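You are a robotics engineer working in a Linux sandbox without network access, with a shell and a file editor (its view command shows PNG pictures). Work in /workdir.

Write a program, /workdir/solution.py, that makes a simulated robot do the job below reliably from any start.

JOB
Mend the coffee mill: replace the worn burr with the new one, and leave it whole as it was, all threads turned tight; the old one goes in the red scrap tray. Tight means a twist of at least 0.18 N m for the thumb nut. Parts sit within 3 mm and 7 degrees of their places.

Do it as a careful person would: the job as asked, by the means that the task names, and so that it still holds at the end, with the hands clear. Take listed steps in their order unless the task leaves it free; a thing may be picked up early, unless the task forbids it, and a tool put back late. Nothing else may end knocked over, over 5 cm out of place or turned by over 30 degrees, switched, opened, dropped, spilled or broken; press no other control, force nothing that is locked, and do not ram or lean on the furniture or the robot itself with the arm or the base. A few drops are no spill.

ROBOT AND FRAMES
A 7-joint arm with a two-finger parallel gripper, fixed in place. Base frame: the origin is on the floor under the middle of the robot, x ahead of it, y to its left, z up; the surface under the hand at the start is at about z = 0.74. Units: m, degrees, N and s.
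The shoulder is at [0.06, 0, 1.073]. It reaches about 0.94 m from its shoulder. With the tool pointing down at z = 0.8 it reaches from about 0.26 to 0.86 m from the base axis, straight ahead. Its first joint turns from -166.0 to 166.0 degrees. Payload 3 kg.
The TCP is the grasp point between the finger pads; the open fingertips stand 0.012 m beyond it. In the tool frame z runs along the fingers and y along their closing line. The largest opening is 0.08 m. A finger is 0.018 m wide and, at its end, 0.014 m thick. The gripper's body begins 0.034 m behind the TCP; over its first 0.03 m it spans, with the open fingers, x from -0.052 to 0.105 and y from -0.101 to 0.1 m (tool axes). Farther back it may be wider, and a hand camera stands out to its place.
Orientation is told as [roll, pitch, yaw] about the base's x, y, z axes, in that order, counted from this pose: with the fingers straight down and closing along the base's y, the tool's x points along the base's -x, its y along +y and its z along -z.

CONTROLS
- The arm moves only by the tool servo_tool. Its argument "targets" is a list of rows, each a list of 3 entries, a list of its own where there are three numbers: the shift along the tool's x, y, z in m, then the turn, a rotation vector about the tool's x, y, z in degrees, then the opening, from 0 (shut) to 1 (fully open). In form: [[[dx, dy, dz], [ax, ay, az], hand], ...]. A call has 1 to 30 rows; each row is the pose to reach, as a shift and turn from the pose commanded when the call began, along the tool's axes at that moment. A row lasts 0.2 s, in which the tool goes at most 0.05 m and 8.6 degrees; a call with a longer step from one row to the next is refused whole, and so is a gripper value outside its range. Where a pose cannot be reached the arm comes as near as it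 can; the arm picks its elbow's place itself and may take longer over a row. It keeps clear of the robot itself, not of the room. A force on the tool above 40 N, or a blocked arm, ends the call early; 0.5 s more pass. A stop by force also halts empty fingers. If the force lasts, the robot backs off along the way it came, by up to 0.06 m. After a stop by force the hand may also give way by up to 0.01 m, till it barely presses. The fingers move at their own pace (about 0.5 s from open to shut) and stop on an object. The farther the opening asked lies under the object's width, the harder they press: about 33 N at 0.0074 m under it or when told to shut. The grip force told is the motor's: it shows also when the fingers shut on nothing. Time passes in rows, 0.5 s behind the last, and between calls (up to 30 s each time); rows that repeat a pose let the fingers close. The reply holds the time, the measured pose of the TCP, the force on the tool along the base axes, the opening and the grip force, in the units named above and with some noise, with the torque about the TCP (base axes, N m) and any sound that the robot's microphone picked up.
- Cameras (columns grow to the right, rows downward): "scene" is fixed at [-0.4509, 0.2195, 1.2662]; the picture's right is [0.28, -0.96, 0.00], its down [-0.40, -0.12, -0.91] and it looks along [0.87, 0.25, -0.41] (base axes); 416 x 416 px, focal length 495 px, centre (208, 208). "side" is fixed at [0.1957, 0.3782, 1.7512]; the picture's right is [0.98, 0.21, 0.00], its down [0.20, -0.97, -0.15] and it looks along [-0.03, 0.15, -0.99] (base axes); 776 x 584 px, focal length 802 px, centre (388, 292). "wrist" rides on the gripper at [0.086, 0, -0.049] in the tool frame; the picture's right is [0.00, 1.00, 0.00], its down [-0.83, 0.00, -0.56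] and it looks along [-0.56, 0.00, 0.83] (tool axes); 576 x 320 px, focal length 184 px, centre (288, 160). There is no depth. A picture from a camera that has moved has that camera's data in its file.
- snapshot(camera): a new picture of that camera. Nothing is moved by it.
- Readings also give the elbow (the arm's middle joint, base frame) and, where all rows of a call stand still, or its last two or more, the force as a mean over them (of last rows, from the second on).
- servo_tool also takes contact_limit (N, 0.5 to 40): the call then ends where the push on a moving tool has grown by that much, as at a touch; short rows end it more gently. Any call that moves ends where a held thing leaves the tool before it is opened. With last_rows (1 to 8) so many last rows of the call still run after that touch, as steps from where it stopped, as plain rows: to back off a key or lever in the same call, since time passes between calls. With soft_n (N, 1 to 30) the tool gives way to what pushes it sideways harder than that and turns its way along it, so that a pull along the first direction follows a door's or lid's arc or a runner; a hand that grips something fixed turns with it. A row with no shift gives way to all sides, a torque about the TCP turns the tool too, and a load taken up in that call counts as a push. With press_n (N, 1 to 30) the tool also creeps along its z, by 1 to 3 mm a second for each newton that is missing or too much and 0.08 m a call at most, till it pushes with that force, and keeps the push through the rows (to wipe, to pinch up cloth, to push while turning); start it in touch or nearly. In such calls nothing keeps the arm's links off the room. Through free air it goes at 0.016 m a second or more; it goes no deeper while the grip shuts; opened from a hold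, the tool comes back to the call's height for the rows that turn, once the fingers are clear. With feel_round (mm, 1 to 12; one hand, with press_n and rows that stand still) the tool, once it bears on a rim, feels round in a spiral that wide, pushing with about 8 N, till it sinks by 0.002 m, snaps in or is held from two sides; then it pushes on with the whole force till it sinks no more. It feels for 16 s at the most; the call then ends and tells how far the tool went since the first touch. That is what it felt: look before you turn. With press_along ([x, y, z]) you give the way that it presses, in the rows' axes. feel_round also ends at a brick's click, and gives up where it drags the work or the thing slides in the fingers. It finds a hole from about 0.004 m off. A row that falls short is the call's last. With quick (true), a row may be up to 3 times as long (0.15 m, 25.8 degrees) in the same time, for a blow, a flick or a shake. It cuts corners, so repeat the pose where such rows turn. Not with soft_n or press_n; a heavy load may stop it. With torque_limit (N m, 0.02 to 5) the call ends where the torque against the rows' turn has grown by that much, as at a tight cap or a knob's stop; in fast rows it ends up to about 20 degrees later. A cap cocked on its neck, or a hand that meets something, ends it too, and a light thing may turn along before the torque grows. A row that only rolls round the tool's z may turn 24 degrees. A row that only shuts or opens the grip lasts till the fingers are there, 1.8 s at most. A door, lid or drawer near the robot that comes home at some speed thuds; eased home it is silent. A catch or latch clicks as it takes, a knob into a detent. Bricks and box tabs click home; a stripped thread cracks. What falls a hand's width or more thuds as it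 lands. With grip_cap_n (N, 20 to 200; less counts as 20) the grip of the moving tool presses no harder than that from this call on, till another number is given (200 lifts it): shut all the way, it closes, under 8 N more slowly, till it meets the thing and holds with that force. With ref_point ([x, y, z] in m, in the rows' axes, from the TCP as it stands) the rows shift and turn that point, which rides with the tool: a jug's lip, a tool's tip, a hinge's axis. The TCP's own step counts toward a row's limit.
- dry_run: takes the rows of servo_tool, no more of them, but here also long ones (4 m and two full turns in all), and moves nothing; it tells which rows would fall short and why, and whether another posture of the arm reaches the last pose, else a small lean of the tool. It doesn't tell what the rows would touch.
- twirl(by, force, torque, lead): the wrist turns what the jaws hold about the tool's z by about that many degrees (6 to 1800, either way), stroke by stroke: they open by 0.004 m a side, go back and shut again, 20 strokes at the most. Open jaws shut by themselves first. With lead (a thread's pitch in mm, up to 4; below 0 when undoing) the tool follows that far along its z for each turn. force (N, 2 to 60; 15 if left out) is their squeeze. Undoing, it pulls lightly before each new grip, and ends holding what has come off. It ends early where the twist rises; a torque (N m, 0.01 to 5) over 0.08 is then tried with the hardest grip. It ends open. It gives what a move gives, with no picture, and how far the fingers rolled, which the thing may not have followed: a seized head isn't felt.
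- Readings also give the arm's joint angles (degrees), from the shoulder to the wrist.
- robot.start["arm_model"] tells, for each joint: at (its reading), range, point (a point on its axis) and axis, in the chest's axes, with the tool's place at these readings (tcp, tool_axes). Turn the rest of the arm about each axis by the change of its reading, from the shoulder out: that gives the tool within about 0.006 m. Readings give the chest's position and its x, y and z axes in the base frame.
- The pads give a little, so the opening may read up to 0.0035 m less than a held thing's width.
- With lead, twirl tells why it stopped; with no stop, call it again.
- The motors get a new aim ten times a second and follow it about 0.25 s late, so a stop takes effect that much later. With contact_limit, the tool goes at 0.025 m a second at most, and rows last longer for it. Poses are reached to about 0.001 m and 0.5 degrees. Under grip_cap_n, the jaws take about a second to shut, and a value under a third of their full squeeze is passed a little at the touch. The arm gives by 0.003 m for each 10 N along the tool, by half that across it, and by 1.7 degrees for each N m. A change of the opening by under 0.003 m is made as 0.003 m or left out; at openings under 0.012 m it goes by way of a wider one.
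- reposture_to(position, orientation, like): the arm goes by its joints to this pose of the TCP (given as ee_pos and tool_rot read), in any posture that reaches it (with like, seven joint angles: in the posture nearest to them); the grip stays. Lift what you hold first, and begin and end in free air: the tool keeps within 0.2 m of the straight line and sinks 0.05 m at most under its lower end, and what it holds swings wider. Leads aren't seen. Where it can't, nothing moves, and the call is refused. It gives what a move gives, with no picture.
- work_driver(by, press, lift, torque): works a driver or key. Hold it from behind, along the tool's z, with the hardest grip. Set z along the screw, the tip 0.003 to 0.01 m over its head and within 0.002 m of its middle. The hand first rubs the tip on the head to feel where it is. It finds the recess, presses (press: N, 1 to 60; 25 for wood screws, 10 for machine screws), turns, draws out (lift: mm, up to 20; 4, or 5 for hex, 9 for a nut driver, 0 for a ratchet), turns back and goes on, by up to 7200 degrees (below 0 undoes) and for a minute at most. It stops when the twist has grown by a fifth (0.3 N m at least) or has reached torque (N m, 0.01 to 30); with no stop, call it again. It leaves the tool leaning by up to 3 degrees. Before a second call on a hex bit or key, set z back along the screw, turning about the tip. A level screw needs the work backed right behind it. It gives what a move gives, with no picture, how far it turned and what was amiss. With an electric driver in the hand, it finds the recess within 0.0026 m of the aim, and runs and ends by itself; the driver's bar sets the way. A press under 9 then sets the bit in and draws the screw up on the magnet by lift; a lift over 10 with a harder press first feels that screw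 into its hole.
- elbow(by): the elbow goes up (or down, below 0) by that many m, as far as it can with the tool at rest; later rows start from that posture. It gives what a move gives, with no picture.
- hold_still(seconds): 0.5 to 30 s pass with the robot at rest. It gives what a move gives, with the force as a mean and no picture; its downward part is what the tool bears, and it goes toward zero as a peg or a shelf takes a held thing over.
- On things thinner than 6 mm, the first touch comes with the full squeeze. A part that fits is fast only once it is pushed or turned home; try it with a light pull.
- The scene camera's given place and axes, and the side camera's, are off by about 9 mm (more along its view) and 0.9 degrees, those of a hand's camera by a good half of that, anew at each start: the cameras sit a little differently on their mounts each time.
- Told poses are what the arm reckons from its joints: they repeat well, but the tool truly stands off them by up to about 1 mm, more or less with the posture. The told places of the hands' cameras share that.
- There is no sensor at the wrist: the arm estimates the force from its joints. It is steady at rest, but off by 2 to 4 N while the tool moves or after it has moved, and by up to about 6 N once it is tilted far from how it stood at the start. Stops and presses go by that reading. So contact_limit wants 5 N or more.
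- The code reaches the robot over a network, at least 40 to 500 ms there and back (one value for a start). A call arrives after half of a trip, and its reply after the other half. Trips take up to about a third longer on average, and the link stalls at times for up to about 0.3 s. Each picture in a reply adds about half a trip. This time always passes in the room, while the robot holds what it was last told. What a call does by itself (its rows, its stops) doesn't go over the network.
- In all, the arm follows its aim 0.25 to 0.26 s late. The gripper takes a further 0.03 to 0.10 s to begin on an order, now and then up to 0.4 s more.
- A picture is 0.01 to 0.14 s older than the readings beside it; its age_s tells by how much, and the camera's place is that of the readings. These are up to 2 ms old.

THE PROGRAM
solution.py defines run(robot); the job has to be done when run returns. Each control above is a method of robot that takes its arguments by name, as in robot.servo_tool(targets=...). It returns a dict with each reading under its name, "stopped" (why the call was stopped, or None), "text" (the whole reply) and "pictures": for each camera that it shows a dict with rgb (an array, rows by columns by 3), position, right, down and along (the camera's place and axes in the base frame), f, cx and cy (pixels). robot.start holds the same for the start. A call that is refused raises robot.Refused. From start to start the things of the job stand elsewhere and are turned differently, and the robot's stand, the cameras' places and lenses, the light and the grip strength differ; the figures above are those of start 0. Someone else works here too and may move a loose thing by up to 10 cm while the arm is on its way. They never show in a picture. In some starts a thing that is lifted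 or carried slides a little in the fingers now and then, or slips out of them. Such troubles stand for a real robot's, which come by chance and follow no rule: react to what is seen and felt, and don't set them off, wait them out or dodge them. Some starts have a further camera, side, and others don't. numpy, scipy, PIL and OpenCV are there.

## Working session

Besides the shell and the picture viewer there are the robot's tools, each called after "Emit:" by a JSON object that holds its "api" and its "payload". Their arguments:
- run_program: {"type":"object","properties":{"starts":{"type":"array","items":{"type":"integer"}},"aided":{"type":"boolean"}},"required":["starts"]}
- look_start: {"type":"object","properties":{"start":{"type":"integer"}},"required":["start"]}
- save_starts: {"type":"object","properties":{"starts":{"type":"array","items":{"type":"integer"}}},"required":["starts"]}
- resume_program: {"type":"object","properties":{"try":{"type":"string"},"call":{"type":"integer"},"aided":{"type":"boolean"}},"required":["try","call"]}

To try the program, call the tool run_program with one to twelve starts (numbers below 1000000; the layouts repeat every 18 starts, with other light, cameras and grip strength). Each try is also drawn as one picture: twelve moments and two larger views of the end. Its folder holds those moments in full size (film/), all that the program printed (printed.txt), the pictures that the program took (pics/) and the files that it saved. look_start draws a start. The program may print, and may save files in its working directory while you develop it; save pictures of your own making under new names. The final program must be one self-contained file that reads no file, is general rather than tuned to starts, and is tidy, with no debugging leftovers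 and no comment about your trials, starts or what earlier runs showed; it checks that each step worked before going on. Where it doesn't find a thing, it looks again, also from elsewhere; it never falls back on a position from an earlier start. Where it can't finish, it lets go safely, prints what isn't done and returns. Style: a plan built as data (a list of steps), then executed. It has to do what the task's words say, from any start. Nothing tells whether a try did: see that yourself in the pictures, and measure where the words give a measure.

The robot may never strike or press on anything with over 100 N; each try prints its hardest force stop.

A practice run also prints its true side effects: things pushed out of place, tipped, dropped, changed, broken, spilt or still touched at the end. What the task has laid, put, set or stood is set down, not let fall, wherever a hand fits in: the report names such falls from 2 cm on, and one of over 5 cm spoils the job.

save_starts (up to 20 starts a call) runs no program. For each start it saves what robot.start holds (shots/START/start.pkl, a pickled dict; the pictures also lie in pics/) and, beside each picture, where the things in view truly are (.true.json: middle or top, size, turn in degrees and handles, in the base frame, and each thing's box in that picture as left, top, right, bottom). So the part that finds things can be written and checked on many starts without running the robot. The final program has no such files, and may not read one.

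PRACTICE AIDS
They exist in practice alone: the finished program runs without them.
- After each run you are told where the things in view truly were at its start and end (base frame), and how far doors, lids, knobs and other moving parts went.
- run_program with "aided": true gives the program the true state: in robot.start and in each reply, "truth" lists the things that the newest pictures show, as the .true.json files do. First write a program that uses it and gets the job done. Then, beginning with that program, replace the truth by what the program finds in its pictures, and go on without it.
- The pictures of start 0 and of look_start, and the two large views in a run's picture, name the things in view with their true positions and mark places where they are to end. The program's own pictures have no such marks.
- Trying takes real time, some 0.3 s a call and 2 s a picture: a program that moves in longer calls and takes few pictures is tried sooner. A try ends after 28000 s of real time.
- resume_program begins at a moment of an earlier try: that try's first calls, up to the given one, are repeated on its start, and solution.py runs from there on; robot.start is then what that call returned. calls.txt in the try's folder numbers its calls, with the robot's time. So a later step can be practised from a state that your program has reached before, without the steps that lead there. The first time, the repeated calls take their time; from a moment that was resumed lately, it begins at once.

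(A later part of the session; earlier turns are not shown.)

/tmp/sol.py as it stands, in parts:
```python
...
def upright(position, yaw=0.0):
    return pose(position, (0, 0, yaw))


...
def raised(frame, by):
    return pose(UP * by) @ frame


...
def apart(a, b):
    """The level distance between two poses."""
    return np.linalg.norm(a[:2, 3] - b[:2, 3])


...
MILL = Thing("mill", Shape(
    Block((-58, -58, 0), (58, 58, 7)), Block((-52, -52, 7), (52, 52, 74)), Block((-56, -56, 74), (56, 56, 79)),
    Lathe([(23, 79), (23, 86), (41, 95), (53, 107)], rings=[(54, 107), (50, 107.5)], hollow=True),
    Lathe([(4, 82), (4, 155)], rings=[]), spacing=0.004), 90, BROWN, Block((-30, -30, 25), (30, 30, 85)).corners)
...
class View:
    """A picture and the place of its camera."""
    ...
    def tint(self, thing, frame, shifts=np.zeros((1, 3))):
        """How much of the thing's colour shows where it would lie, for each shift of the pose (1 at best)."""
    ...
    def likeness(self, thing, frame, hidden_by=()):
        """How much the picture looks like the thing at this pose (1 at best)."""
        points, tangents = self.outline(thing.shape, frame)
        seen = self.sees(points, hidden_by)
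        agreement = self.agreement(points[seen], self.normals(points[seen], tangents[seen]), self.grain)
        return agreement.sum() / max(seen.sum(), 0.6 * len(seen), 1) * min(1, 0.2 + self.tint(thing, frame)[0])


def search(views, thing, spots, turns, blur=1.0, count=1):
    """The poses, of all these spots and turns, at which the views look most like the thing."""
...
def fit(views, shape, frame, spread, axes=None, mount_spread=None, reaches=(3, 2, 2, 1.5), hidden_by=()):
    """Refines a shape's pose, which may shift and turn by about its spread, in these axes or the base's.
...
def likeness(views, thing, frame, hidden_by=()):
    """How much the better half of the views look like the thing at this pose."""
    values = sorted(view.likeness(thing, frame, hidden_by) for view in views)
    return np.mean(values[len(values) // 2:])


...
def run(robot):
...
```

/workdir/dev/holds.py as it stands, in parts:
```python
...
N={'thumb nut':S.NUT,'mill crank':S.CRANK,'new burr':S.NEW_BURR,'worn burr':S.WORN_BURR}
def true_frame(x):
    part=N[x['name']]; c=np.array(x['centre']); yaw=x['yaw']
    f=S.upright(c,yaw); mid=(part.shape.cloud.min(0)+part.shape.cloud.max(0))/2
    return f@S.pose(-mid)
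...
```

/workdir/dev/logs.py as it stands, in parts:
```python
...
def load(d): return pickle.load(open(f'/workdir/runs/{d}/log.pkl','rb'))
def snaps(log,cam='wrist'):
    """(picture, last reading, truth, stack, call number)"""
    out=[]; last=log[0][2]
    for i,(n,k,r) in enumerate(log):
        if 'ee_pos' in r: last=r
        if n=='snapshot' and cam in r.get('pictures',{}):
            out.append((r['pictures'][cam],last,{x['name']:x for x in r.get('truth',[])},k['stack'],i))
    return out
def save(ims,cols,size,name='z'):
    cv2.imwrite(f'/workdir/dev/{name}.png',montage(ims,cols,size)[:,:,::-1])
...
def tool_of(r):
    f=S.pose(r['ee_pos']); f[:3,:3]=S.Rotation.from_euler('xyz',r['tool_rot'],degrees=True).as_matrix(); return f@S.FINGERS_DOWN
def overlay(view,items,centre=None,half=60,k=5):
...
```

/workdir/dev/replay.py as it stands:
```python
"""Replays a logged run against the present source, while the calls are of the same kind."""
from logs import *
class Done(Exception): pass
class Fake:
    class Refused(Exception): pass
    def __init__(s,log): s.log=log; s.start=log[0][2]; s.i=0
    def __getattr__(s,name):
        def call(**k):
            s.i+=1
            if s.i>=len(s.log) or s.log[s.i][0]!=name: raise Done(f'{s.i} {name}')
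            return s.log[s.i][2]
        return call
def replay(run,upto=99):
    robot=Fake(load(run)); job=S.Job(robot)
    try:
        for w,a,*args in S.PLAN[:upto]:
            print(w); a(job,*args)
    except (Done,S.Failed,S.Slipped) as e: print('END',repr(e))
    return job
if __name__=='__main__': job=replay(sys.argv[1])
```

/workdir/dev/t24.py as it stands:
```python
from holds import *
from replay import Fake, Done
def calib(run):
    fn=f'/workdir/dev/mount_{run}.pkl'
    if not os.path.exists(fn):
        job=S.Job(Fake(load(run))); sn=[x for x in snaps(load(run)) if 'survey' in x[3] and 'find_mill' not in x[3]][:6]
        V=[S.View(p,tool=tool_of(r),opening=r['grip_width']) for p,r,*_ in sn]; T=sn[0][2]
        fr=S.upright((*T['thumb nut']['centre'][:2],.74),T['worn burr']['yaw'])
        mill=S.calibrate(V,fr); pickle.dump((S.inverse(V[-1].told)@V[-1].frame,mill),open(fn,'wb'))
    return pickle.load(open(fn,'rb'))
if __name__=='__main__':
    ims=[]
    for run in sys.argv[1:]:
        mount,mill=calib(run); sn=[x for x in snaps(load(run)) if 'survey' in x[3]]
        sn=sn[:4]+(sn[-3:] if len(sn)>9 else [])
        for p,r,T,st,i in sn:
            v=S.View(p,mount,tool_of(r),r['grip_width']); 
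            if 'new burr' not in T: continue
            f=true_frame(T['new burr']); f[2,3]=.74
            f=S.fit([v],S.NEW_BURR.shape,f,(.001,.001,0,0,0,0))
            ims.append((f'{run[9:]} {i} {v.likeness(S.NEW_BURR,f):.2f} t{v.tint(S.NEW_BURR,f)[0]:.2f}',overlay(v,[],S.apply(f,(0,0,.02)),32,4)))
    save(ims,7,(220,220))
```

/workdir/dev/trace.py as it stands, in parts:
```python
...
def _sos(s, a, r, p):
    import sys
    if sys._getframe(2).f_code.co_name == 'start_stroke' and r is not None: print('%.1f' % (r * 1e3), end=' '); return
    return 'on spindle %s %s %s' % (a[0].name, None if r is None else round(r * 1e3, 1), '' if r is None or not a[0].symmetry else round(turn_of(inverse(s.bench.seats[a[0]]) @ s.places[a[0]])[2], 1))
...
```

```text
  examine crank [(0.39, 73), (0.37, 0), (0.37, 0)] NO TRUE c[0.214, 0.573, 0.881] t5 y-88.0
  lying crank [(0.37, 73), (0.36, 0), (0.35, 73)] (0.5669 0.7296 0.7497 t73 y18)
  lying crank [(0.37, 73), (0.35, 90), (0.35, 90)] (0.4224 0.8574 0.7497 t73 y127)
  lying crank [(0.32, 90), (0.3, 90), (0.28, 73)] (0.0416 0.5471 0.7549 t90 y36)
  lying crank [(0.45, 73), (0.41, 73), (0.4, 73)] (0.6447 0.6075 0.7497 t73 y-45)
  examine crank [(0.34, 111), (0.32, 90), (0.31, 90)] NO TRUE c[0.214, 0.573, 0.881] t5 y-88.0
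  examine crank [(0.41, 73), (0.38, 73), (0.35, 73)] NO TRUE c[0.214, 0.573, 0.881] t5 y-88.0
  examine crank [(0.4, 73), (0.37, 73), (0.36, 73)] NO TRUE c[0.214, 0.573, 0.881] t5 y-88.0
Stopped, as the crank is nowhere to be seen. Not done: put the crank on; put the thumb nut on; run the thumb nut down; tighten the thumb nut; check the mill; check the scrap tray.

# withdraw 1499.7 real 6752 s, cpu 4637 s

start 37: the program ran to its end; ended at 590 s after 290 calls; force stops 0; side effects: none; picture: runs/014_start37/film.png
truly, at the start (base frame, m): new burr middle [0.347, 0.66, 0.762], turned 91.0 degrees; mill crank middle [0.557, 0.575, 0.882], turned 15.0 degrees; thumb nut middle [0.523, 0.566, 0.89], turned -45.0 degrees; worn burr middle [0.523, 0.566, 0.844], turned -45.0 degrees; scrap top [0.581, 0.413, 0.744], turned 24.0 degrees
truly, at the end (base frame, m): new burr middle [0.523, 0.565, 0.844], turned -150.0 degrees; mill crank middle [0.556, 0.575, 0.882], turned 15.0 degrees; thumb nut middle [0.523, 0.566, 0.89], turned -50.0 degrees; worn burr middle [0.579, 0.414, 0.766], turned -17.0 degrees; scrap top [0.581, 0.413, 0.744], turned 24.0 degrees; red scrap tray middle [0.581, 0.413, 0.75], turned 24.0 degrees

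# survey 0.0   spot mill [(0.66, 0), (0.36, 0), (0.29, 0)] (0.5254 0.5687 0.7400 t0 y45) 
  spot leaflet stand [(0.82, 0), (0.5, 0), (0.46, 0)] (0.7132 0.7780 0.7405 t0 y45) 
  spot scrap tray [(0.77, 0), (0.27, 0), (0.23, 0)] (0.5796 0.4127 0.7405 t0 y22) 
  spot new burr [(0.55, 0), (0.22, 0), (0.19, 0)] (0.3484 0.6618 0.7405 t0 y0) 

# take thumb nut 45.6 -0.0 0.6 1.2 1.9 2.8 3.5 4.4 5.0 5.7 6.2 6.9 
# park thumb nut 199.1   carry stance 0.017 sw0 lean-0 [0.352 0.566 0.754]
  hold moved [0.5 0.1 0.7] [-0.   0.2  0. ]
  short -0.3 (goal tilt 0)

# park crank 218.0   plan_grasp stance 0.011 sw0 lean-0 [0.524 0.566 0.882]
  on spindle crank -1.5 0.2
  carry stance 0.027 sw0 lean-0 [0.472 0.398 0.755]
  hold moved [ 0.  -0.1 -1.8] [0.  4.3 0.1]
  short 0.3 (goal tilt 0)

# scrap worn burr 253.5   plan_grasp stance 0.020 sw0 lean-0 [0.524 0.566 0.866]
  on spindle worn burr -0.8 
  carry stance 0.000 sw0 lean0 [0.579 0.413 0.788]
  hold moved [0.6 0.  1.7] [ 0.  -0.5  0. ]
  spot scrap tray [(0.66, 0), (0.22, 0), (0.11, 0)] (0.5826 0.4146 0.7405 t0 y23) 
  short -2.1 (goal tilt 0)

# put_on new burr 284.7   plan_grasp stance 0.000 sw0 lean-0 [0.348 0.662 0.783]
  spot new burr [(0.68, 0), (0.19, 0), (0.18, 0)] (0.3481 0.6602 0.7405 t0 y-0) 
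  carry stance 0.020 sw0 lean-0 [0.524 0.566 0.865]
  hold moved [-0.4  0.2  2.8] [-0.2 -2.8  0. ]
  short 70.0 (goal tilt 0)
  felt z0.1277  it sank and bears again, or is held from 
  on spindle new burr 0.3 

# put_on crank 328.6   plan_grasp stance 0.034 sw0 lean10 [0.472 0.398 0.756]
  spot crank [(0.82, 0), (0.35, 0), (0.27, 0)] (0.4731 0.3959 0.7405 t0 y105) 
  short 0.2 (goal tilt 0)
  on spindle crank -1.9 0.9

# put_on thumb nut 373.9   plan_grasp stance 0.000 sw0 lean-0 [0.352 0.566 0.755]
  spot thumb nut [(0.88, 0), (0.12, 0), (0.08, 0)] (0.3531 0.5656 0.7405 t0 y0) 
  carry stance 0.000 sw0 lean0 [0.524 0.566 0.905]
  hold moved [ 0.5 -0.1  0.8] [ 0.   0.2 -0. ]
  short -0.1 (goal tilt 0)
  on spindle thumb nut 6.0 

# run_down 402.7 7.8 7.0 6.6 5.7 4.7 4.4 3.6 2.8 2.4 1.4 0.7 0.3 0.2 
# tighten 549.7 0.1 8522558852258
# check_mill 575.2   on spindle thumb nut -0.9 
  on spindle crank -0.7 0.5

# check_scrap worn burr 578.4   spot scrap tray [(0.85, 0), (0.12, 0), (0.12, 0)] (0.5833 0.4138 0.7405 t0 y23) 
  spot worn burr [(0.8, 0), (0.37, 0), (0.03, 0)] (0.5802 0.4130 0.7445 t0 y-0) 
The mill has its new burr, and the worn one is in the scrap tray.

# withdraw 585.1 real 1287 s, cpu 85 s

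start 38: the program ran to its end; ended at 564 s after 302 calls; force stops 0; side effects: none; picture: runs/014_start38/film.png
truly, at the start (base frame, m): new burr middle [0.542, 0.48, 0.762], turned 87.0 degrees; mill crank middle [0.416, 0.504, 0.882], turned 15.0 degrees; thumb nut middle [0.382, 0.495, 0.89], turned -45.0 degrees; worn burr middle [0.382, 0.495, 0.844], turned -45.0 degrees; scrap top [0.444, 0.337, 0.744], turned 11.0 degrees
truly, at the end (base frame, m): new burr middle [0.382, 0.495, 0.844], turned 41.0 degrees; mill crank middle [0.415, 0.503, 0.882], turned 14.0 degrees; thumb nut middle [0.382, 0.495, 0.89], turned -26.0 degrees; worn burr middle [0.445, 0.339, 0.766], turned -4.0 degrees; scrap top [0.444, 0.337, 0.744], turned 11.0 degrees; red scrap tray middle [0.444, 0.337, 0.75], turned 11.0 degrees

# survey 0.0   spot mill [(0.67, 0), (0.36, 0), (0.35, 0)] (0.3914 0.5041 0.7400 t0 y45) 
  spot leaflet stand [(0.82, 0), (0.45, 0), (0.43, 0)] (0.5678 0.7089 0.7398 t0 y46) 
  spot scrap tray [(0.79, 0), (0.51, 0), (0.37, 0)] (0.4445 0.3396 0.7398 t0 y11) 
  spot new burr [(0.44, 0), (0.28, 0), (0.23, 0)] (0.5428 0.4807 0.7398 t0 y0) 

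# take thumb nut 42.0 0.2 0.6 1.5 2.2 2.9 3.6 4.2 5.1 6.8 6.4 6.9 
# park thumb nut 192.8   carry stance 0.000 sw0 lean0 [0.319 0.663 0.754]
  short -0.7 (goal tilt 0)

# park crank 208.7   plan_grasp stance 0.011 sw0 lean-0 [0.382 0.496 0.881]
  on spindle crank -1.0 -0.1
  carry stance 0.000 sw0 lean-0 [0.214 0.56  0.754]
  hold moved [-0.5 -0.1 -2.2] [0.  3.3 0.2]
  short 0.9 (goal tilt 0)

# scrap worn burr 244.0   plan_grasp stance 0.020 sw0 lean-0 [0.382 0.496 0.865]
  on spindle worn burr 1.2 
  carry stance 0.000 sw0 lean0 [0.445 0.339 0.787]
  spot scrap tray [(0.87, 0), (0.28, 0), (0.24, 0)] (0.4448 0.3407 0.7398 t0 y11) 
  short 1.2 (goal tilt 0)

# put_on new burr 276.7   plan_grasp stance 0.000 sw0 lean-0 [0.543 0.481 0.783]
  spot new burr [(0.85, 0), (0.27, 0), (0.25, 0)] (0.5409 0.4812 0.7398 t0 y0) 
  carry stance 0.020 sw0 lean-0 [0.382 0.495 0.865]
  hold moved [-0.5  0.1 -0.7] [-0.1 -0.1 -0. ]
  short 0.5 (goal tilt 0)
  felt z0.1248  it sank and bears again, or is held from 
  on spindle new burr 2.1 

# put_on crank 312.4   plan_grasp stance 0.009 sw0 lean-0 [0.214 0.56  0.754]
  spot crank [(0.74, 0), (0.35, 0), (0.32, 0)] (0.2137 0.5604 0.7398 t0 y104) 
  hold moved [0.4 0.4 0.2] [-0.1  1.3 -0.6]
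  short 0.0 (goal tilt 0)
  on spindle crank -1.1 0.4

# put_on thumb nut 346.5   plan_grasp stance 0.000 sw0 lean-0 [0.318 0.664 0.754]
  spot thumb nut [(0.87, 0), (0.18, 0), (0.06, 0)] (0.3187 0.6627 0.7398 t0 y-0) 
  carry stance 0.000 sw0 lean0 [0.382 0.496 0.905]
  hold moved [-0.7 -0.1 -1.2] [-0. -0.  0.]
  short 1.8 (goal tilt 0)
  felt z0.1653  it sank and bears again, or is held from 
  on spindle thumb nut 7.0 

# run_down 377.6 8.8 8.1 7.6 6.7 6.0 5.4 4.8 4.0 2.6 1.7 1.1 0.4 0.4 
# tighten 520.3 0.2 666222266622266662226
# check_mill 553.1   on spindle thumb nut -1.0 
  on spindle crank -0.7 -0.9

# check_scrap worn burr 554.3   spot scrap tray [(0.86, 0), (0.23, 0), (0.22, 0)] (0.4452 0.3368 0.7398 t0 y8) 
  spot worn burr [(0.84, 0), (0.39, 0), (0.07, 0)] (0.4439 0.3400 0.7438 t0 y-0) 
The mill has its new burr, and the worn one is in the scrap tray.

# withdraw 559.1 real 1178 s, cpu 72 s

start 39: the program ran to its end; ended at 609 s after 304 calls; force stops 0; side effects: none; picture: runs/014_start39/film.png
truly, at the start (base frame, m): new burr middle [0.553, -0.684, 0.762], turned -97.0 degrees; mill crank middle [0.575, -0.557, 0.882], turned -75.0 degrees; thumb nut middle [0.566, -0.523, 0.89], turned -135.0 degrees; worn burr middle [0.566, -0.523, 0.844], turned -135.0 degrees; scrap top [0.407, -0.519, 0.744], turned -47.0 degrees
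truly, at the end (base frame, m): new burr middle [0.565, -0.523, 0.844], turned 172.0 degrees; mill crank middle [0.574, -0.557, 0.882], turned -76.0 degrees; thumb nut middle [0.566, -0.523, 0.89], turned 107.0 degrees; worn burr middle [0.406, -0.517, 0.766], turned 147.0 degrees; scrap top [0.407, -0.519, 0.744], turned -47.0 degrees; red scrap tray middle [0.407, -0.519, 0.75], turned -47.0 degrees
2.5 3.0 3.5 4.6 5.3 5.9 6.7 
# park thumb nut 169.0   carry stance 0.000 sw0 lean0 [ 0.63  -0.356  0.754]
  short 0.6 (goal tilt 0)

# park crank 188.2   plan_grasp stance 0.011 sw0 lean-0 [ 0.565 -0.523  0.882]
  on spindle crank -1.3 0.0
  carry stance 0.014 sw0 lean-0 [ 0.694 -0.363  0.755]
  hold moved [ 0.6  0.2 -0.6] [-0.1  3.6 -0.1]
  short -1.3 (goal tilt 0)

# scrap worn burr 219.5   plan_grasp stance 0.020 sw0 lean-0 [ 0.565 -0.523  0.865]
  on spindle worn burr 0.1 
  carry stance 0.000 sw0 lean0 [ 0.406 -0.516  0.788]
  spot scrap tray [(0.47, 0), (0.15, 0), (0.14, 0)] (0.4078 -0.5195 0.7404 t0 y132) 
  short -0.1 (goal tilt 0)

# put_on new burr 248.0   plan_grasp stance 0.033 sw60 lean20 [ 0.552 -0.685  0.786]
  spot new burr [(0.74, 0), (0.31, 0), (0.15, 0)] (0.5536 -0.6842 0.7404 t0 y0) 
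  carry stance 0.017 sw0 lean20 [ 0.565 -0.523  0.868]
  short 0.1 (goal tilt 0)
  on spindle new burr -2.2 

# put_on crank 306.0   plan_grasp stance 0.009 sw0 lean-0 [ 0.693 -0.363  0.755]
  spot crank [(0.76, 0), (0.32, 0), (0.31, 0)] (0.6929 -0.3633 0.7404 t0 y-1) 
  short 25.4 (goal tilt 0)
  felt z0.1421  it sank and bears again, or is held from 
  on spindle crank -1.4 0.1

# put_on thumb nut 358.1   plan_grasp stance 0.000 sw0 lean-0 [ 0.629 -0.355  0.755]
  spot thumb nut [(0.64, 0), (0.35, 0), (0.23, 0)] (0.5859 -0.4196 0.7404 t0 y0) 
  reach_for False 
  plan_grasp None
  plan_grasp stance 0.025 sw0 lean42 [ 0.589 -0.418  0.758]
  spot thumb nut [(0.95, 0), (0.11, 0), (0.08, 0)] (0.5862 -0.4197 0.7404 t0 y0) 
  carry stance 0.018 sw0 lean42 [ 0.633 -0.353  0.758]
  hold moved [-0.6 -0.1 -1. ] [ 0.  -0.1 -0. ]
  short 0.1 (goal tilt 0)
  plan_grasp stance 0.000 sw0 lean-0 [ 0.629 -0.355  0.755]
  spot thumb nut [(0.84, 0), (0.1, 0)] (0.6296 -0.3553 0.7404 t0 y0) 
  carry stance 0.000 sw0 lean0 [ 0.566 -0.523  0.905]
  hold moved [-0.3 -0.  -0.5] [ 0.   0.2 -0. ]
  short 1.2 (goal tilt 0)
  felt z0.1651  it sank and bears again, or is held from 
  on spindle thumb nut 7.1 

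# run_down 451.5 8.3 7.6 7.2 5.6 5.3 4.5 3.9 2.8 2.2 1.7 0.8 0.4 0.2 
# tighten 581.0 0.2 1148441148
# check_mill 598.8   on spindle thumb nut 0.1 
  on spindle crank -0.5 -0.6

# check_scrap worn burr 601.1   spot scrap tray [(0.56, 0), (0.18, 0), (0.14, 0)] (0.4080 -0.5208 0.7404 t0 y132) 
  spot worn burr [(0.82, 0), (0.34, 0), (0.09, 0)] (0.4055 -0.5160 0.7444 t0 y-0) 
The mill has its new burr, and the worn one is in the scrap tray.

# withdraw 605.1 real 1362 s, cpu 154 s

start 40: the program ran to its end; ended at 1176 s after 316 calls; force stops 0; side effects: cm burr on the floor; picture: runs/014_start40/film.png
truly, at the start (base frame, m): new burr middle [0.215, 0.482, 0.762], turned -161.0 degrees; mill crank middle [0.416, 0.504, 0.882], turned 15.0 degrees; thumb nut middle [0.382, 0.495, 0.89], turned -45.0 degrees; worn burr middle [0.382, 0.495, 0.844], turned -45.0 degrees; scrap top [0.389, 0.358, 0.744], turned 46.0 degrees; red scrap tray middle [0.389, 0.358, 0.75], turned 46.0 degrees; fermenting jar leaflet middle [0.57, 0.712, 0.873], turned 135.0 degrees
truly, at the end (base frame, m): new burr middle [-0.409, -0.007, 0.013], turned -57.0 degrees; mill crank middle [0.235, 0.636, 0.755], turned 45.0 degrees; thumb nut middle [0.318, 0.663, 0.747], turned -140.0 degrees; worn burr middle [0.374, 0.342, 0.766], turned 32.0 degrees; scrap top [0.389, 0.358, 0.744], turned 46.0 degrees; tower ring middle [0.05, 0.721, 0.75], turned -45.0 degrees
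ved [-0.7  0.6 -1.1] [-0.4 -0.   0. ]
  spot scrap tray [(0.52, 0), (0.16, 0), (0.14, 0)] (0.3886 0.3575 0.7396 t0 y50) 
  short -0.0 (goal tilt 0)

# put_on new burr 300.5   plan_grasp stance 0.000 sw0 lean-0 [0.214 0.481 0.783]
  spot new burr [(0.55, 0), (0.23, 0), (0.22, 0)] (0.2147 0.4818 0.7396 t0 y0) 
  carry stance 0.020 sw0 lean-0 [0.381 0.495 0.865]
The new burr slipped out of the fingers.
  SLIP new burr at 0.165 from mill, z 0.167 clock 318.8 TRUE c[0.018, 0.32, 0.321] t130 y1.0
  lying new burr [(0.35, 98), (0.32, 98), (0.25, 98)] (0.2038 0.6028 0.7558 t98 y-141)
  examine new burr [(0.28, 107), (0.21, 88), (0.19, 123)] NO TRUE c[-0.409, -0.007, 0.013] t99 y-57.0
  examine new burr [(0.36, 133), (0.35, 28), (0.2, 0)] NO TRUE c[-0.409, -0.007, 0.013] t99 y-57.0
  lying new burr [(0.32, 98), (0.31, 98), (0.28, 98)] (0.3529 0.3195 0.7558 t98 y46)
  lying new burr [(0.36, 98), (0.24, 98), (0.22, 0)] (0.4138 0.4144 0.7558 t98 y-122)
  examine new burr [(0.36, 98), (0.28, 98), (0.25, 103)] NO TRUE c[-0.409, -0.007, 0.013] t99 y-57.0
  lying new burr [(0.43, 98), (0.37, 98), (0.33, 98)] (0.6017 0.5452 0.7558 t98 y-135)
  examine new burr [(0.33, 98), (0.3, 98), (0.26, 96)] NO TRUE c[-0.409, -0.007, 0.013] t99 y-57.0
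  examine new burr [(0.3, 98), (0.28, 86), (0.23, 0)] NO TRUE c[-0.409, -0.007, 0.013] t99 y-57.0
  lying new burr [(0.29, 0), (0.25, 98), (0.24, 98)] (0.2307 0.6196 0.7396 t0 y0)
  lying new burr [(0.31, 98), (0.27, 98), (0.21, 0)] (0.2049 0.6030 0.7558 t98 y-142)
  lying new burr [(0.39, 98), (0.28, 98), (0.27, 98)] (0.6438 0.5020 0.7558 t98 y-135)
  examine new burr [(0.38, 98), (0.32, 98), (0.29, 98)] NO TRUE c[-0.409, -0.007, 0.013] t99 y-57.0
  lying new burr [(0.33, 98), (0.3, 98), (0.26, 98)] (0.2053 0.9649 0.7558 t98 y175)
  examine new burr [(0.36, 98), (0.27, 98), (0.25, 98)] NO TRUE c[-0.409, -0.007, 0.013] t99 y-57.0
  examine new burr [(0.28, 98), (0.28, 98), (0.22, 98)] NO TRUE c[-0.409, -0.007, 0.013] t99 y-57.0
  lying new burr [(0.32, 98), (0.29, 98), (0.28, 0)] (0.1262 0.7556 0.7558 t98 y-167)
  examine new burr [(0.25, 98), (0.25, 120), (0.23, 87)] NO TRUE c[-0.409, -0.007, 0.013] t99 y-57.0
  lying new burr [(0.28, 98), (0.27, 98), (0.26, 98)] (0.1465 0.4625 0.7558 t98 y-135)
Stopped, as the new burr is nowhere to be seen. Not done: put the new burr on; put the crank on; put the thumb nut on; run the thumb nut down; tighten the thumb nut; check the mill; check the scrap tray.

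# withdraw 1142.7 real 2343 s, cpu 651 s

start 41: the program ran to its end; ended at 666 s after 330 calls; force stops 0; side effects: none; picture: runs/014_start41/film.png
truly, at the start (base frame, m): new burr middle [0.828, -0.391, 0.762], turned 147.0 degrees; mill crank middle [0.681, -0.451, 0.882], turned -75.0 degrees; thumb nut middle [0.672, -0.417, 0.89], turned -135.0 degrees; worn burr middle [0.672, -0.417, 0.844], turned -135.0 degrees; scrap top [0.512, -0.435, 0.744], turned -50.0 degrees
truly, at the end (base frame, m): new burr middle [0.672, -0.417, 0.844], turned 42.0 degrees; mill crank middle [0.68, -0.451, 0.882], turned -76.0 degrees; thumb nut middle [0.672, -0.417, 0.89], turned -77.0 degrees; worn burr middle [0.513, -0.433, 0.766], turned 155.0 degrees; scrap top [0.512, -0.435, 0.744], turned -50.0 degrees; red scrap tray middle [0.512, -0.435, 0.75], turned -50.0 degrees
 c[0.661, -0.409, 0.853] t88 y-45.0
  examine crank [(0.67, 91), (0.1, 60), (0.05, 168)] ('(0.6280 -0.3941 0.8591 t91 y-47)', array([ 0.6627, -0.4082,  0.8496])) TRUE c[0.662, -0.409, 0.85] t91 y-46.0
  plan_grasp None
  plan_grasp None
  plan_grasp stance 0.049 sw0 lean63 [ 0.636 -0.384  0.868]
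  carry stance 0.075 sw0 lean-15 [ 0.614 -0.282  0.759]
  hold moved [7.3 0.1 8.6] [-0.  10.3 -0.1]
  short -5.9 (goal tilt 13)
  examine crank [(0.75, 0), (0.37, 73), (0.31, 73)] ('(0.6191 -0.2869 0.7402 t0 y-121)', array([ 0.601 , -0.3173,  0.7557])) TRUE c[0.601, -0.318, 0.755] t0 y-120.0
  plan_grasp stance 0.026 sw0 lean-0 [ 0.619 -0.287  0.755]
  spot crank [(0.86, 0), (0.24, 0), (0.23, 0)] (0.6189 -0.2867 0.7402 t0 y-120) 
  carry stance 0.019 sw0 lean-0 [ 0.532 -0.557  0.755]
  short -0.0 (goal tilt 0)

# scrap worn burr 360.6   plan_grasp stance 0.020 sw0 lean-0 [ 0.672 -0.417  0.865]
  on spindle worn burr -0.6 
  carry stance 0.000 sw0 lean-0 [ 0.513 -0.433  0.787]
  spot scrap tray [(0.87, 0), (0.29, 0), (0.26, 0)] (0.5126 -0.4355 0.7402 t0 y129) 
  short -0.7 (goal tilt 0)

# put_on new burr 386.6   plan_grasp stance 0.058 sw30 lean28 [ 0.829 -0.391  0.787]
  spot new burr [(0.63, 0), (0.28, 0), (0.27, 0)] (0.8287 -0.3896 0.7402 t0 y0) 
  carry stance 0.015 sw0 lean28 [ 0.672 -0.416  0.869]
  hold moved [-0.3  0.2 -0.6] [-0.1  0.1 -0.1]
  short 0.2 (goal tilt 0)
  on spindle new burr -3.2 

# put_on crank 449.7   plan_grasp stance 0.019 sw0 lean-0 [ 0.532 -0.557  0.755]
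  spot crank [(0.89, 0), (0.42, 0), (0.4, 0)] (0.5330 -0.5555 0.7402 t0 y15) 
  hold moved [ 1.  -0.  -0.2] [-0.1  4.3 -0.1]
  short -0.2 (goal tilt 0)
  on spindle crank -0.6 0.1

# put_on thumb nut 484.9   plan_grasp stance 0.000 sw0 lean-0 [ 0.736 -0.249  0.755]
  spot thumb nut [(0.87, 0), (0.26, 0), (0.14, 0)] (0.7370 -0.2471 0.7402 t0 y0) 
  carry stance 0.000 sw0 lean-0 [ 0.672 -0.417  0.904]
  short 0.6 (goal tilt 0)
  felt z0.1648  it sank and bears again, or is held from 
  on spindle thumb nut 7.2 

# run_down 511.3 8.0 7.0 6.6 6.0 5.2 4.6 3.8 3.1 2.6 1.8 1.4 0.6 0.5 
# tighten 637.5 0.5 740004774004
# check_mill 656.2   on spindle thumb nut -0.4 
  on spindle crank -0.1 -0.4

# check_scrap worn burr 658.3   spot scrap tray [(0.87, 0), (0.3, 0), (0.28, 0)] (0.5116 -0.4370 0.7402 t0 y129) 
  spot worn burr [(0.85, 0), (0.28, 0), (0.02, 0)] (0.5116 -0.4321 0.7442 t0 y-0) 
The mill has its new burr, and the worn one is in the scrap tray.

# withdraw 662.0 real 1671 s, cpu 339 s
```

```bash
cd /workdir; head -42 runs/014_start36/printed.txt | cut -c1-200; grep -n -i "force\|stopp" runs/014_start36/calls.txt | cut -c1-250 | head; cd dev; cat > t36.py <<'E'
from t24 import *
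ims=[]
def show(run,pred,name,half=60,n=9,k=3):
    mount,mill=calib(run); c=0
    for p,r,T,st,i in snaps(load(run)):
        if pred(st,i) and c<n and name in T:
            c+=1
            v=S.View(p,mount,tool_of(r),r['grip_width']); x=T[name]; f=true_frame(x)
            ims.append((f'{run[9:]} {i} t{x["tilt"]} {v.likeness(N[name],f):.2f} tint {v.tint(N[name],f)[0]:.2f}',overlay(v,[(N[name].shape,f)],x['centre'],half,k)))
if __name__=='__main__':
    show('014_start36',lambda st,i:'sits' in st,'mill crank',100,3)
    show('014_start33',lambda st,i:'see_on_spindle' in st and 'put_on' in st,'new burr',60,6)
    save(ims,4,(450,450))
E
python t36.py
```

```text
# survey 0.0   spot mill [(0.45, 0), (0.28, 0), (0.22, 0)] (0.2212 0.6123 0.7400 t0 y55) 
  spot leaflet stand [(0.65, 0), (0.42, 0), (0.2, 0)] (0.4247 0.4165 0.7397 t0 y-46) 
  spot scrap tray [(0.71, 0), (0.47, 0), (0.31, 0)] (0.0874 0.5179 0.7397 t0 y126) 
  spot new burr [(0.41, 0), (0.19, 0), (0.16, 0)] (0.3650 0.6176 0.7397 t0 y0) 

# take thumb nut 41.0 -0.5 0.1 0.7 1.3 2.3 2.9 3.7 4.3 5.0 5.7 6.4 
# park thumb nut 176.0   carry stance 0.019 sw0 lean-0 [0.021 0.615 0.754]
  hold moved [0.2 0.1 0.4] [0. 0. 0.]
  short -0.5 (goal tilt 0)

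# park crank 194.4   plan_grasp stance 0.011 sw0 lean-0 [0.213 0.608 0.881]
  on spindle crank -1.5 0.2
  carry stance 0.042 sw0 lean-0 [0.113 0.724 0.754]
  hold moved [-0.9 -0.2 -0.7] [ 0.  -2.  -0.3]
  short -1.0 (goal tilt 0)

# scrap worn burr 224.2   plan_grasp stance 0.020 sw0 lean-0 [0.213 0.608 0.865]
  on spindle worn burr 0.9 
  carry stance 0.000 sw0 lean0 [0.088 0.518 0.787]
  hold moved [ 0.1 -0.3  0.7] [ 0.2 -0.3 -0. ]
  spot scrap tray [(0.63, 0), (0.33, 0), (0.27, 0)] (0.0860 0.5123 0.7397 t0 y130) 
  short 0.2 (goal tilt 0)

# put_on new burr 252.0   plan_grasp stance 0.004 sw0 lean-0 [0.365 0.618 0.783]
  spot new burr [(0.73, 0), (0.2, 0), (0.17, 0)] (0.3640 0.6201 0.7397 t0 y0) 
  carry stance 0.020 sw0 lean-0 [0.213 0.607 0.865]
  short 0.1 (goal tilt 0)
  on spindle new burr None 
  examine new burr [(0.49, 3), (0.28, 98), (0.28, 98)] ('(0.2125 0.6071 0.8222 t0 y-0)', array([0.2125, 0.6071, 0.8447])) TRUE c[0.212, 0.608, 0.844] t0 y-156.0
  plan_grasp stance 0.020 sw0 lean-0 [0.212 0.607 0.865]
  on spindle new burr 1.2 
  carry stance 0.020 sw0 lean0 [0.213 0.607 0.865]
  hold moved [-1.2 -0.2  1.7] [ 0.1 -2.9 -0. ]
  short 71.6 (goal tilt 0)
  felt z0.1262  it sank and bears again, or is held from 
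  on spindle new burr 8.1 
  plan_grasp stance 0.012 sw0 lean-0 [0.213 0.608 0.873]
  on spindle new burr 2.0 
  carry stance 0.020 sw0 lean0 [0.213 0.608 0.865]
  hold moved [ 0.3 -0.1  1.1] [ 0.  -0.5 -0. ]
  short 0.6 (goal tilt 0)
```

View /workdir/dev/z.png

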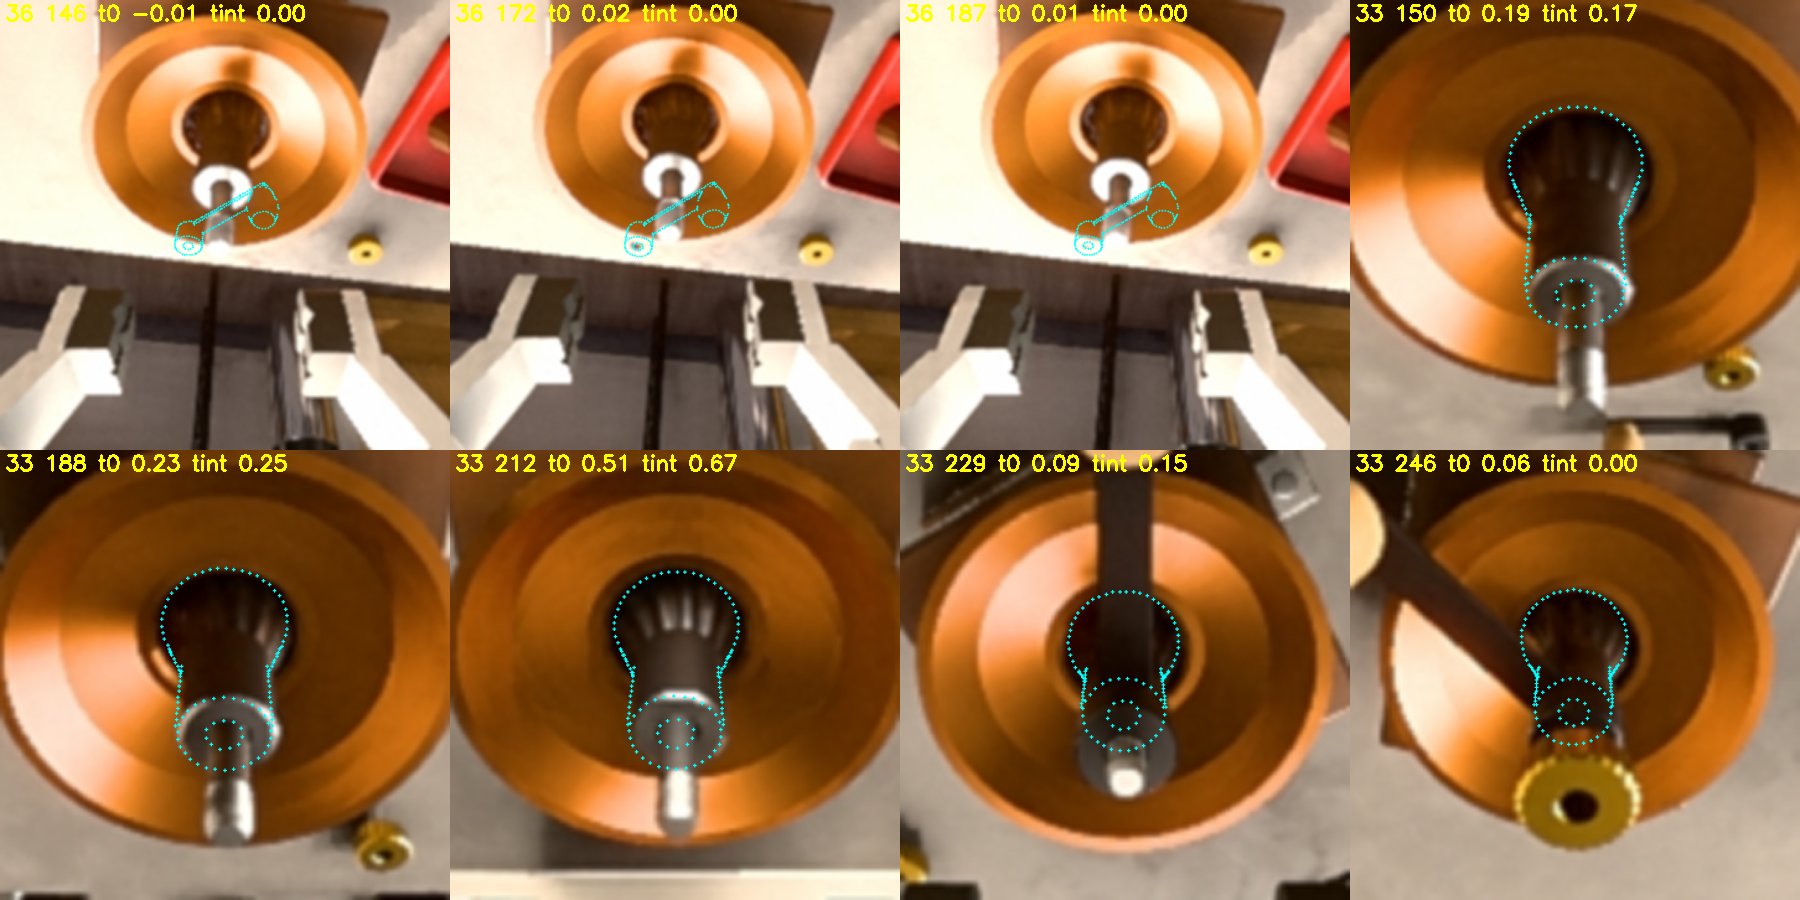

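```bash
cd /workdir/dev; cat > t37.py <<'E'
from t36 import *
sn=[x[4] for x in snaps(load('014_start36')) if 'sits' in x[3]]; print(sn)
show('014_start36',lambda st,i:i>=sn[-1]-4,'mill crank',130,8,2)
save(ims,4,(450,450))
log=load('014_start36')
for i,(n,k,r) in enumerate(log):
    if r.get('stopped') and i>sn[-1]: print(i,n,k['stack'][:5],r['stopped'][:80],r['ee_pos'],r['ft_force'])
E
python t37.py
```

```text
[146, 172, 187, 201, 216, 234]
325 reposture_to ['swing', 'go', 'look_from', 'look_round', 'examine'] the force on the tool passed its limit at 45 N (the readings are from after the  [0.1978, 0.5052, 0.8927] [1.6, -11.8, 4.1]
326 reposture_to ['swing', 'go', 'look_from', 'look_round', 'examine'] the force on the tool passed its limit at 46 N (the readings are from after the  [0.1994, 0.504, 0.8906] [-0.3, 0.5, -0.9]
```

View /workdir/dev/z.png

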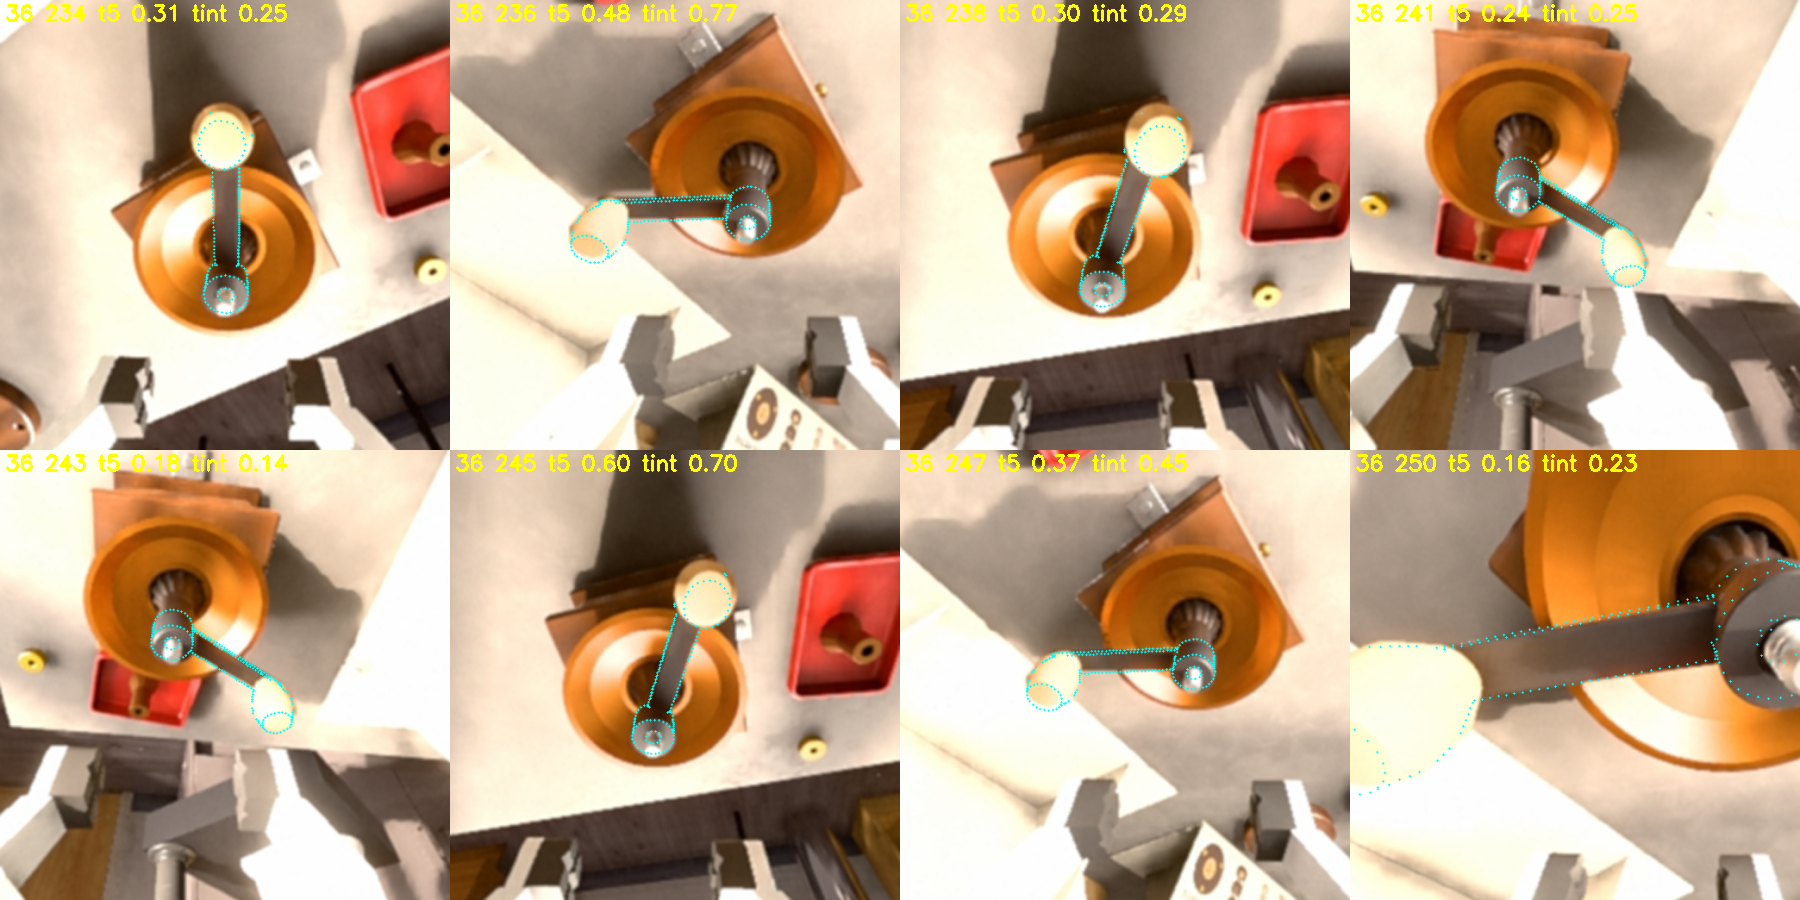

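```bash
cd /workdir/dev; cat > t38.py <<'E'
from t24 import *
import glob,collections
ANY=((-9,-9,-9),(9,9,9))
def see(view,part,seat,screens):
    spots = seat[:3, 3] + np.outer(np.arange(-0.003, S.SPINDLE_TOP - part.seat + 0.003, 0.0005), S.UP)
    turns = [S.upright((0, 0, 0), yaw) for yaw in range(0, part.symmetry or 1, 3)]
    spread = (0.0003, 0.0003, 0.002, *[3 * bool(part.symmetry)] * 3)
    for frame in S.search([view], part, spots, turns):
        frame = S.fit([view], part.shape, frame, spread, hidden_by=screens)
        return view.likeness(part, frame, screens), frame[2,3]
    return 0,0
out=[]
for d in sorted(glob.glob('/workdir/runs/01[34]_*'))[int(sys.argv[1])::2]:
    run=os.path.basename(d); mount,mill=calib(run); k=0
    for p,r,T,st,i in snaps(load(run)):
        near=np.linalg.norm(np.array(r['ee_pos'][:2])-mill[:2,3])<.02
        if not('see_on_spindle' in st or (near and 'examine' in st and 'survey' not in st)): continue
        if 'start_stroke' in st:
            k+=1
            if k%3: continue
        v=S.View(p,mount,tool_of(r),r['grip_width'])
        on={n:true_frame(T[n]) for n in N if n in T and S.apart(true_frame(T[n]),mill)<.005 and T[n]['tilt']<8}
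        top=max(on,key=lambda n:on[n][2,3]) if on else None
        for n,part in N.items():
            if n in on and n!=top and 'check_mill' not in st: continue
            if n in on and 'burr' in n and n!=top: continue
            if n not in on and (('burr' in n and on) or (n=='mill crank' and top=='thumb nut')): continue
            screens=[(S.MILL.shape,mill)]+[(N[m].shape,on[m]) for m in on if m!=n]
            a=see(v,part,S.raised(mill,part.seat),screens); b=see(v,S.replace(part,colour=ANY),S.raised(mill,part.seat),screens)
            z=on[n][2,3] if n in on else np.nan
            out.append((run,i,n,n in on,[s for s in st if s in('start_stroke','sits','reach_for','check_mill','examine')][0],a[0],a[1]-z,b[0],b[1]-z))
pickle.dump(out,open(f'/tmp/sp{sys.argv[1]}.pkl','wb'))
E
cat > t39.py <<'E'
import pickle,numpy as np,collections
o=pickle.load(open('/tmp/sp0.pkl','rb'))+pickle.load(open('/tmp/sp1.pkl','rb'))
G=collections.defaultdict(list)
for x in o: G[x[2],x[3],x[4]].append(x)
q=lambda v,m=1,f='%.2f':' '.join(f%(m*a) for a in np.percentile(v,[0,5,50,95,100]))
for k in sorted(G):
    A=np.array([x[5:] for x in G[k]],float)
    print(k,len(A),'| col',q(A[:,0]),'| any',q(A[:,2]))
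    if k[1]: print('        dz col',q(A[:,1],1e3,'%.1f'),'| any',q(A[:,3],1e3,'%.1f'))
E
export OMP_NUM_THREADS=1; (python t38.py 0 & python t38.py 1; wait); python t39.py
```

```text
('mill crank', False, 'examine') 30 | col 0.00 0.04 0.10 0.16 0.20 | any 0.09 0.10 0.15 0.21 0.26
('mill crank', False, 'reach_for') 32 | col -0.01 0.00 0.08 0.15 0.18 | any 0.08 0.10 0.15 0.19 0.22
('mill crank', False, 'sits') 29 | col 0.00 0.03 0.08 0.18 0.18 | any 0.09 0.10 0.16 0.22 0.24
('mill crank', True, 'check_mill') 40 | col 0.52 0.61 0.69 0.75 0.78 | any 0.52 0.61 0.69 0.75 0.78
        dz col -1.1 -0.9 -0.0 2.4 16.3 | any -1.1 -0.9 -0.0 2.4 16.3
('mill crank', True, 'examine') 3 | col 0.30 0.30 0.33 0.60 0.63 | any 0.57 0.57 0.60 0.63 0.63
        dz col -0.1 0.0 1.2 3.9 4.2 | any -0.1 0.0 1.1 3.9 4.2
('mill crank', True, 'reach_for') 24 | col 0.57 0.60 0.70 0.75 0.76 | any 0.60 0.64 0.70 0.75 0.76
        dz col -0.9 -0.8 0.7 3.3 3.8 | any -0.8 -0.8 0.7 3.3 3.8
('mill crank', True, 'sits') 21 | col 0.20 0.58 0.67 0.73 0.76 | any 0.58 0.59 0.67 0.73 0.76
        dz col -0.9 -0.2 1.0 3.8 4.4 | any -0.9 -0.2 1.2 3.6 3.8
('new burr', False, 'examine') 3 | col 0.00 0.00 0.00 0.00 0.00 | any 0.24 0.24 0.27 0.28 0.28
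('new burr', True, 'examine') 24 | col 0.35 0.35 0.47 0.63 0.63 | any 0.49 0.50 0.62 0.68 0.68
        dz col -2.5 -1.8 0.6 2.4 2.6 | any -2.5 -1.8 -0.4 1.1 1.2
('new burr', True, 'reach_for') 8 | col 0.24 0.26 0.47 0.62 0.64 | any 0.56 0.57 0.64 0.70 0.70
        dz col -1.0 -0.5 1.7 2.8 2.9 | any -0.9 -0.7 0.8 2.6 2.8
('new burr', True, 'sits') 29 | col 0.06 0.24 0.41 0.66 0.69 | any 0.52 0.53 0.65 0.72 0.77
        dz col -2.9 -1.4 1.8 8.6 52.5 | any -2.9 -1.9 1.2 2.0 2.2
('thumb nut', False, 'examine') 33 | col 0.00 0.00 0.00 0.08 0.09 | any -0.03 0.00 0.09 0.23 0.41
('thumb nut', False, 'reach_for') 56 | col 0.00 0.00 0.00 0.04 0.09 | any -0.02 -0.00 0.02 0.26 0.35
('thumb nut', False, 'sits') 50 | col 0.00 0.00 0.00 0.03 0.06 | any -0.03 -0.02 0.02 0.34 0.55
('thumb nut', True, 'check_mill') 40 | col 0.47 0.52 0.59 0.66 0.68 | any 0.50 0.54 0.62 0.68 0.68
        dz col -2.9 -1.8 -0.1 0.6 1.7 | any -2.9 -1.8 -0.3 0.4 1.6
('thumb nut', True, 'sits') 20 | col 0.52 0.55 0.62 0.70 0.71 | any 0.57 0.57 0.64 0.70 0.71
        dz col -2.3 -2.3 -0.9 -0.3 -0.1 | any -2.4 -2.3 -0.9 -0.3 -0.1
('thumb nut', True, 'start_stroke') 172 | col 0.42 0.55 0.67 0.77 0.81 | any 0.48 0.57 0.75 0.85 0.86
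        dz col -1.8 -0.9 -0.0 1.1 1.6 | any -1.7 -0.9 0.1 1.1 1.6
('worn burr', False, 'examine') 3 | col 0.16 0.17 0.20 0.26 0.27 | any 0.24 0.24 0.27 0.28 0.28
('worn burr', True, 'examine') 3 | col 0.38 0.39 0.48 0.68 0.70 | any 0.40 0.41 0.48 0.68 0.70
        dz col -1.9 -1.9 -1.6 1.5 1.8 | any -1.9 -1.9 -1.6 1.5 1.8
('worn burr', True, 'reach_for') 24 | col 0.57 0.60 0.64 0.71 0.73 | any 0.57 0.60 0.64 0.71 0.73
        dz col -1.1 -1.0 0.4 1.9 3.2 | any -1.1 -1.0 0.4 1.9 3.2
```

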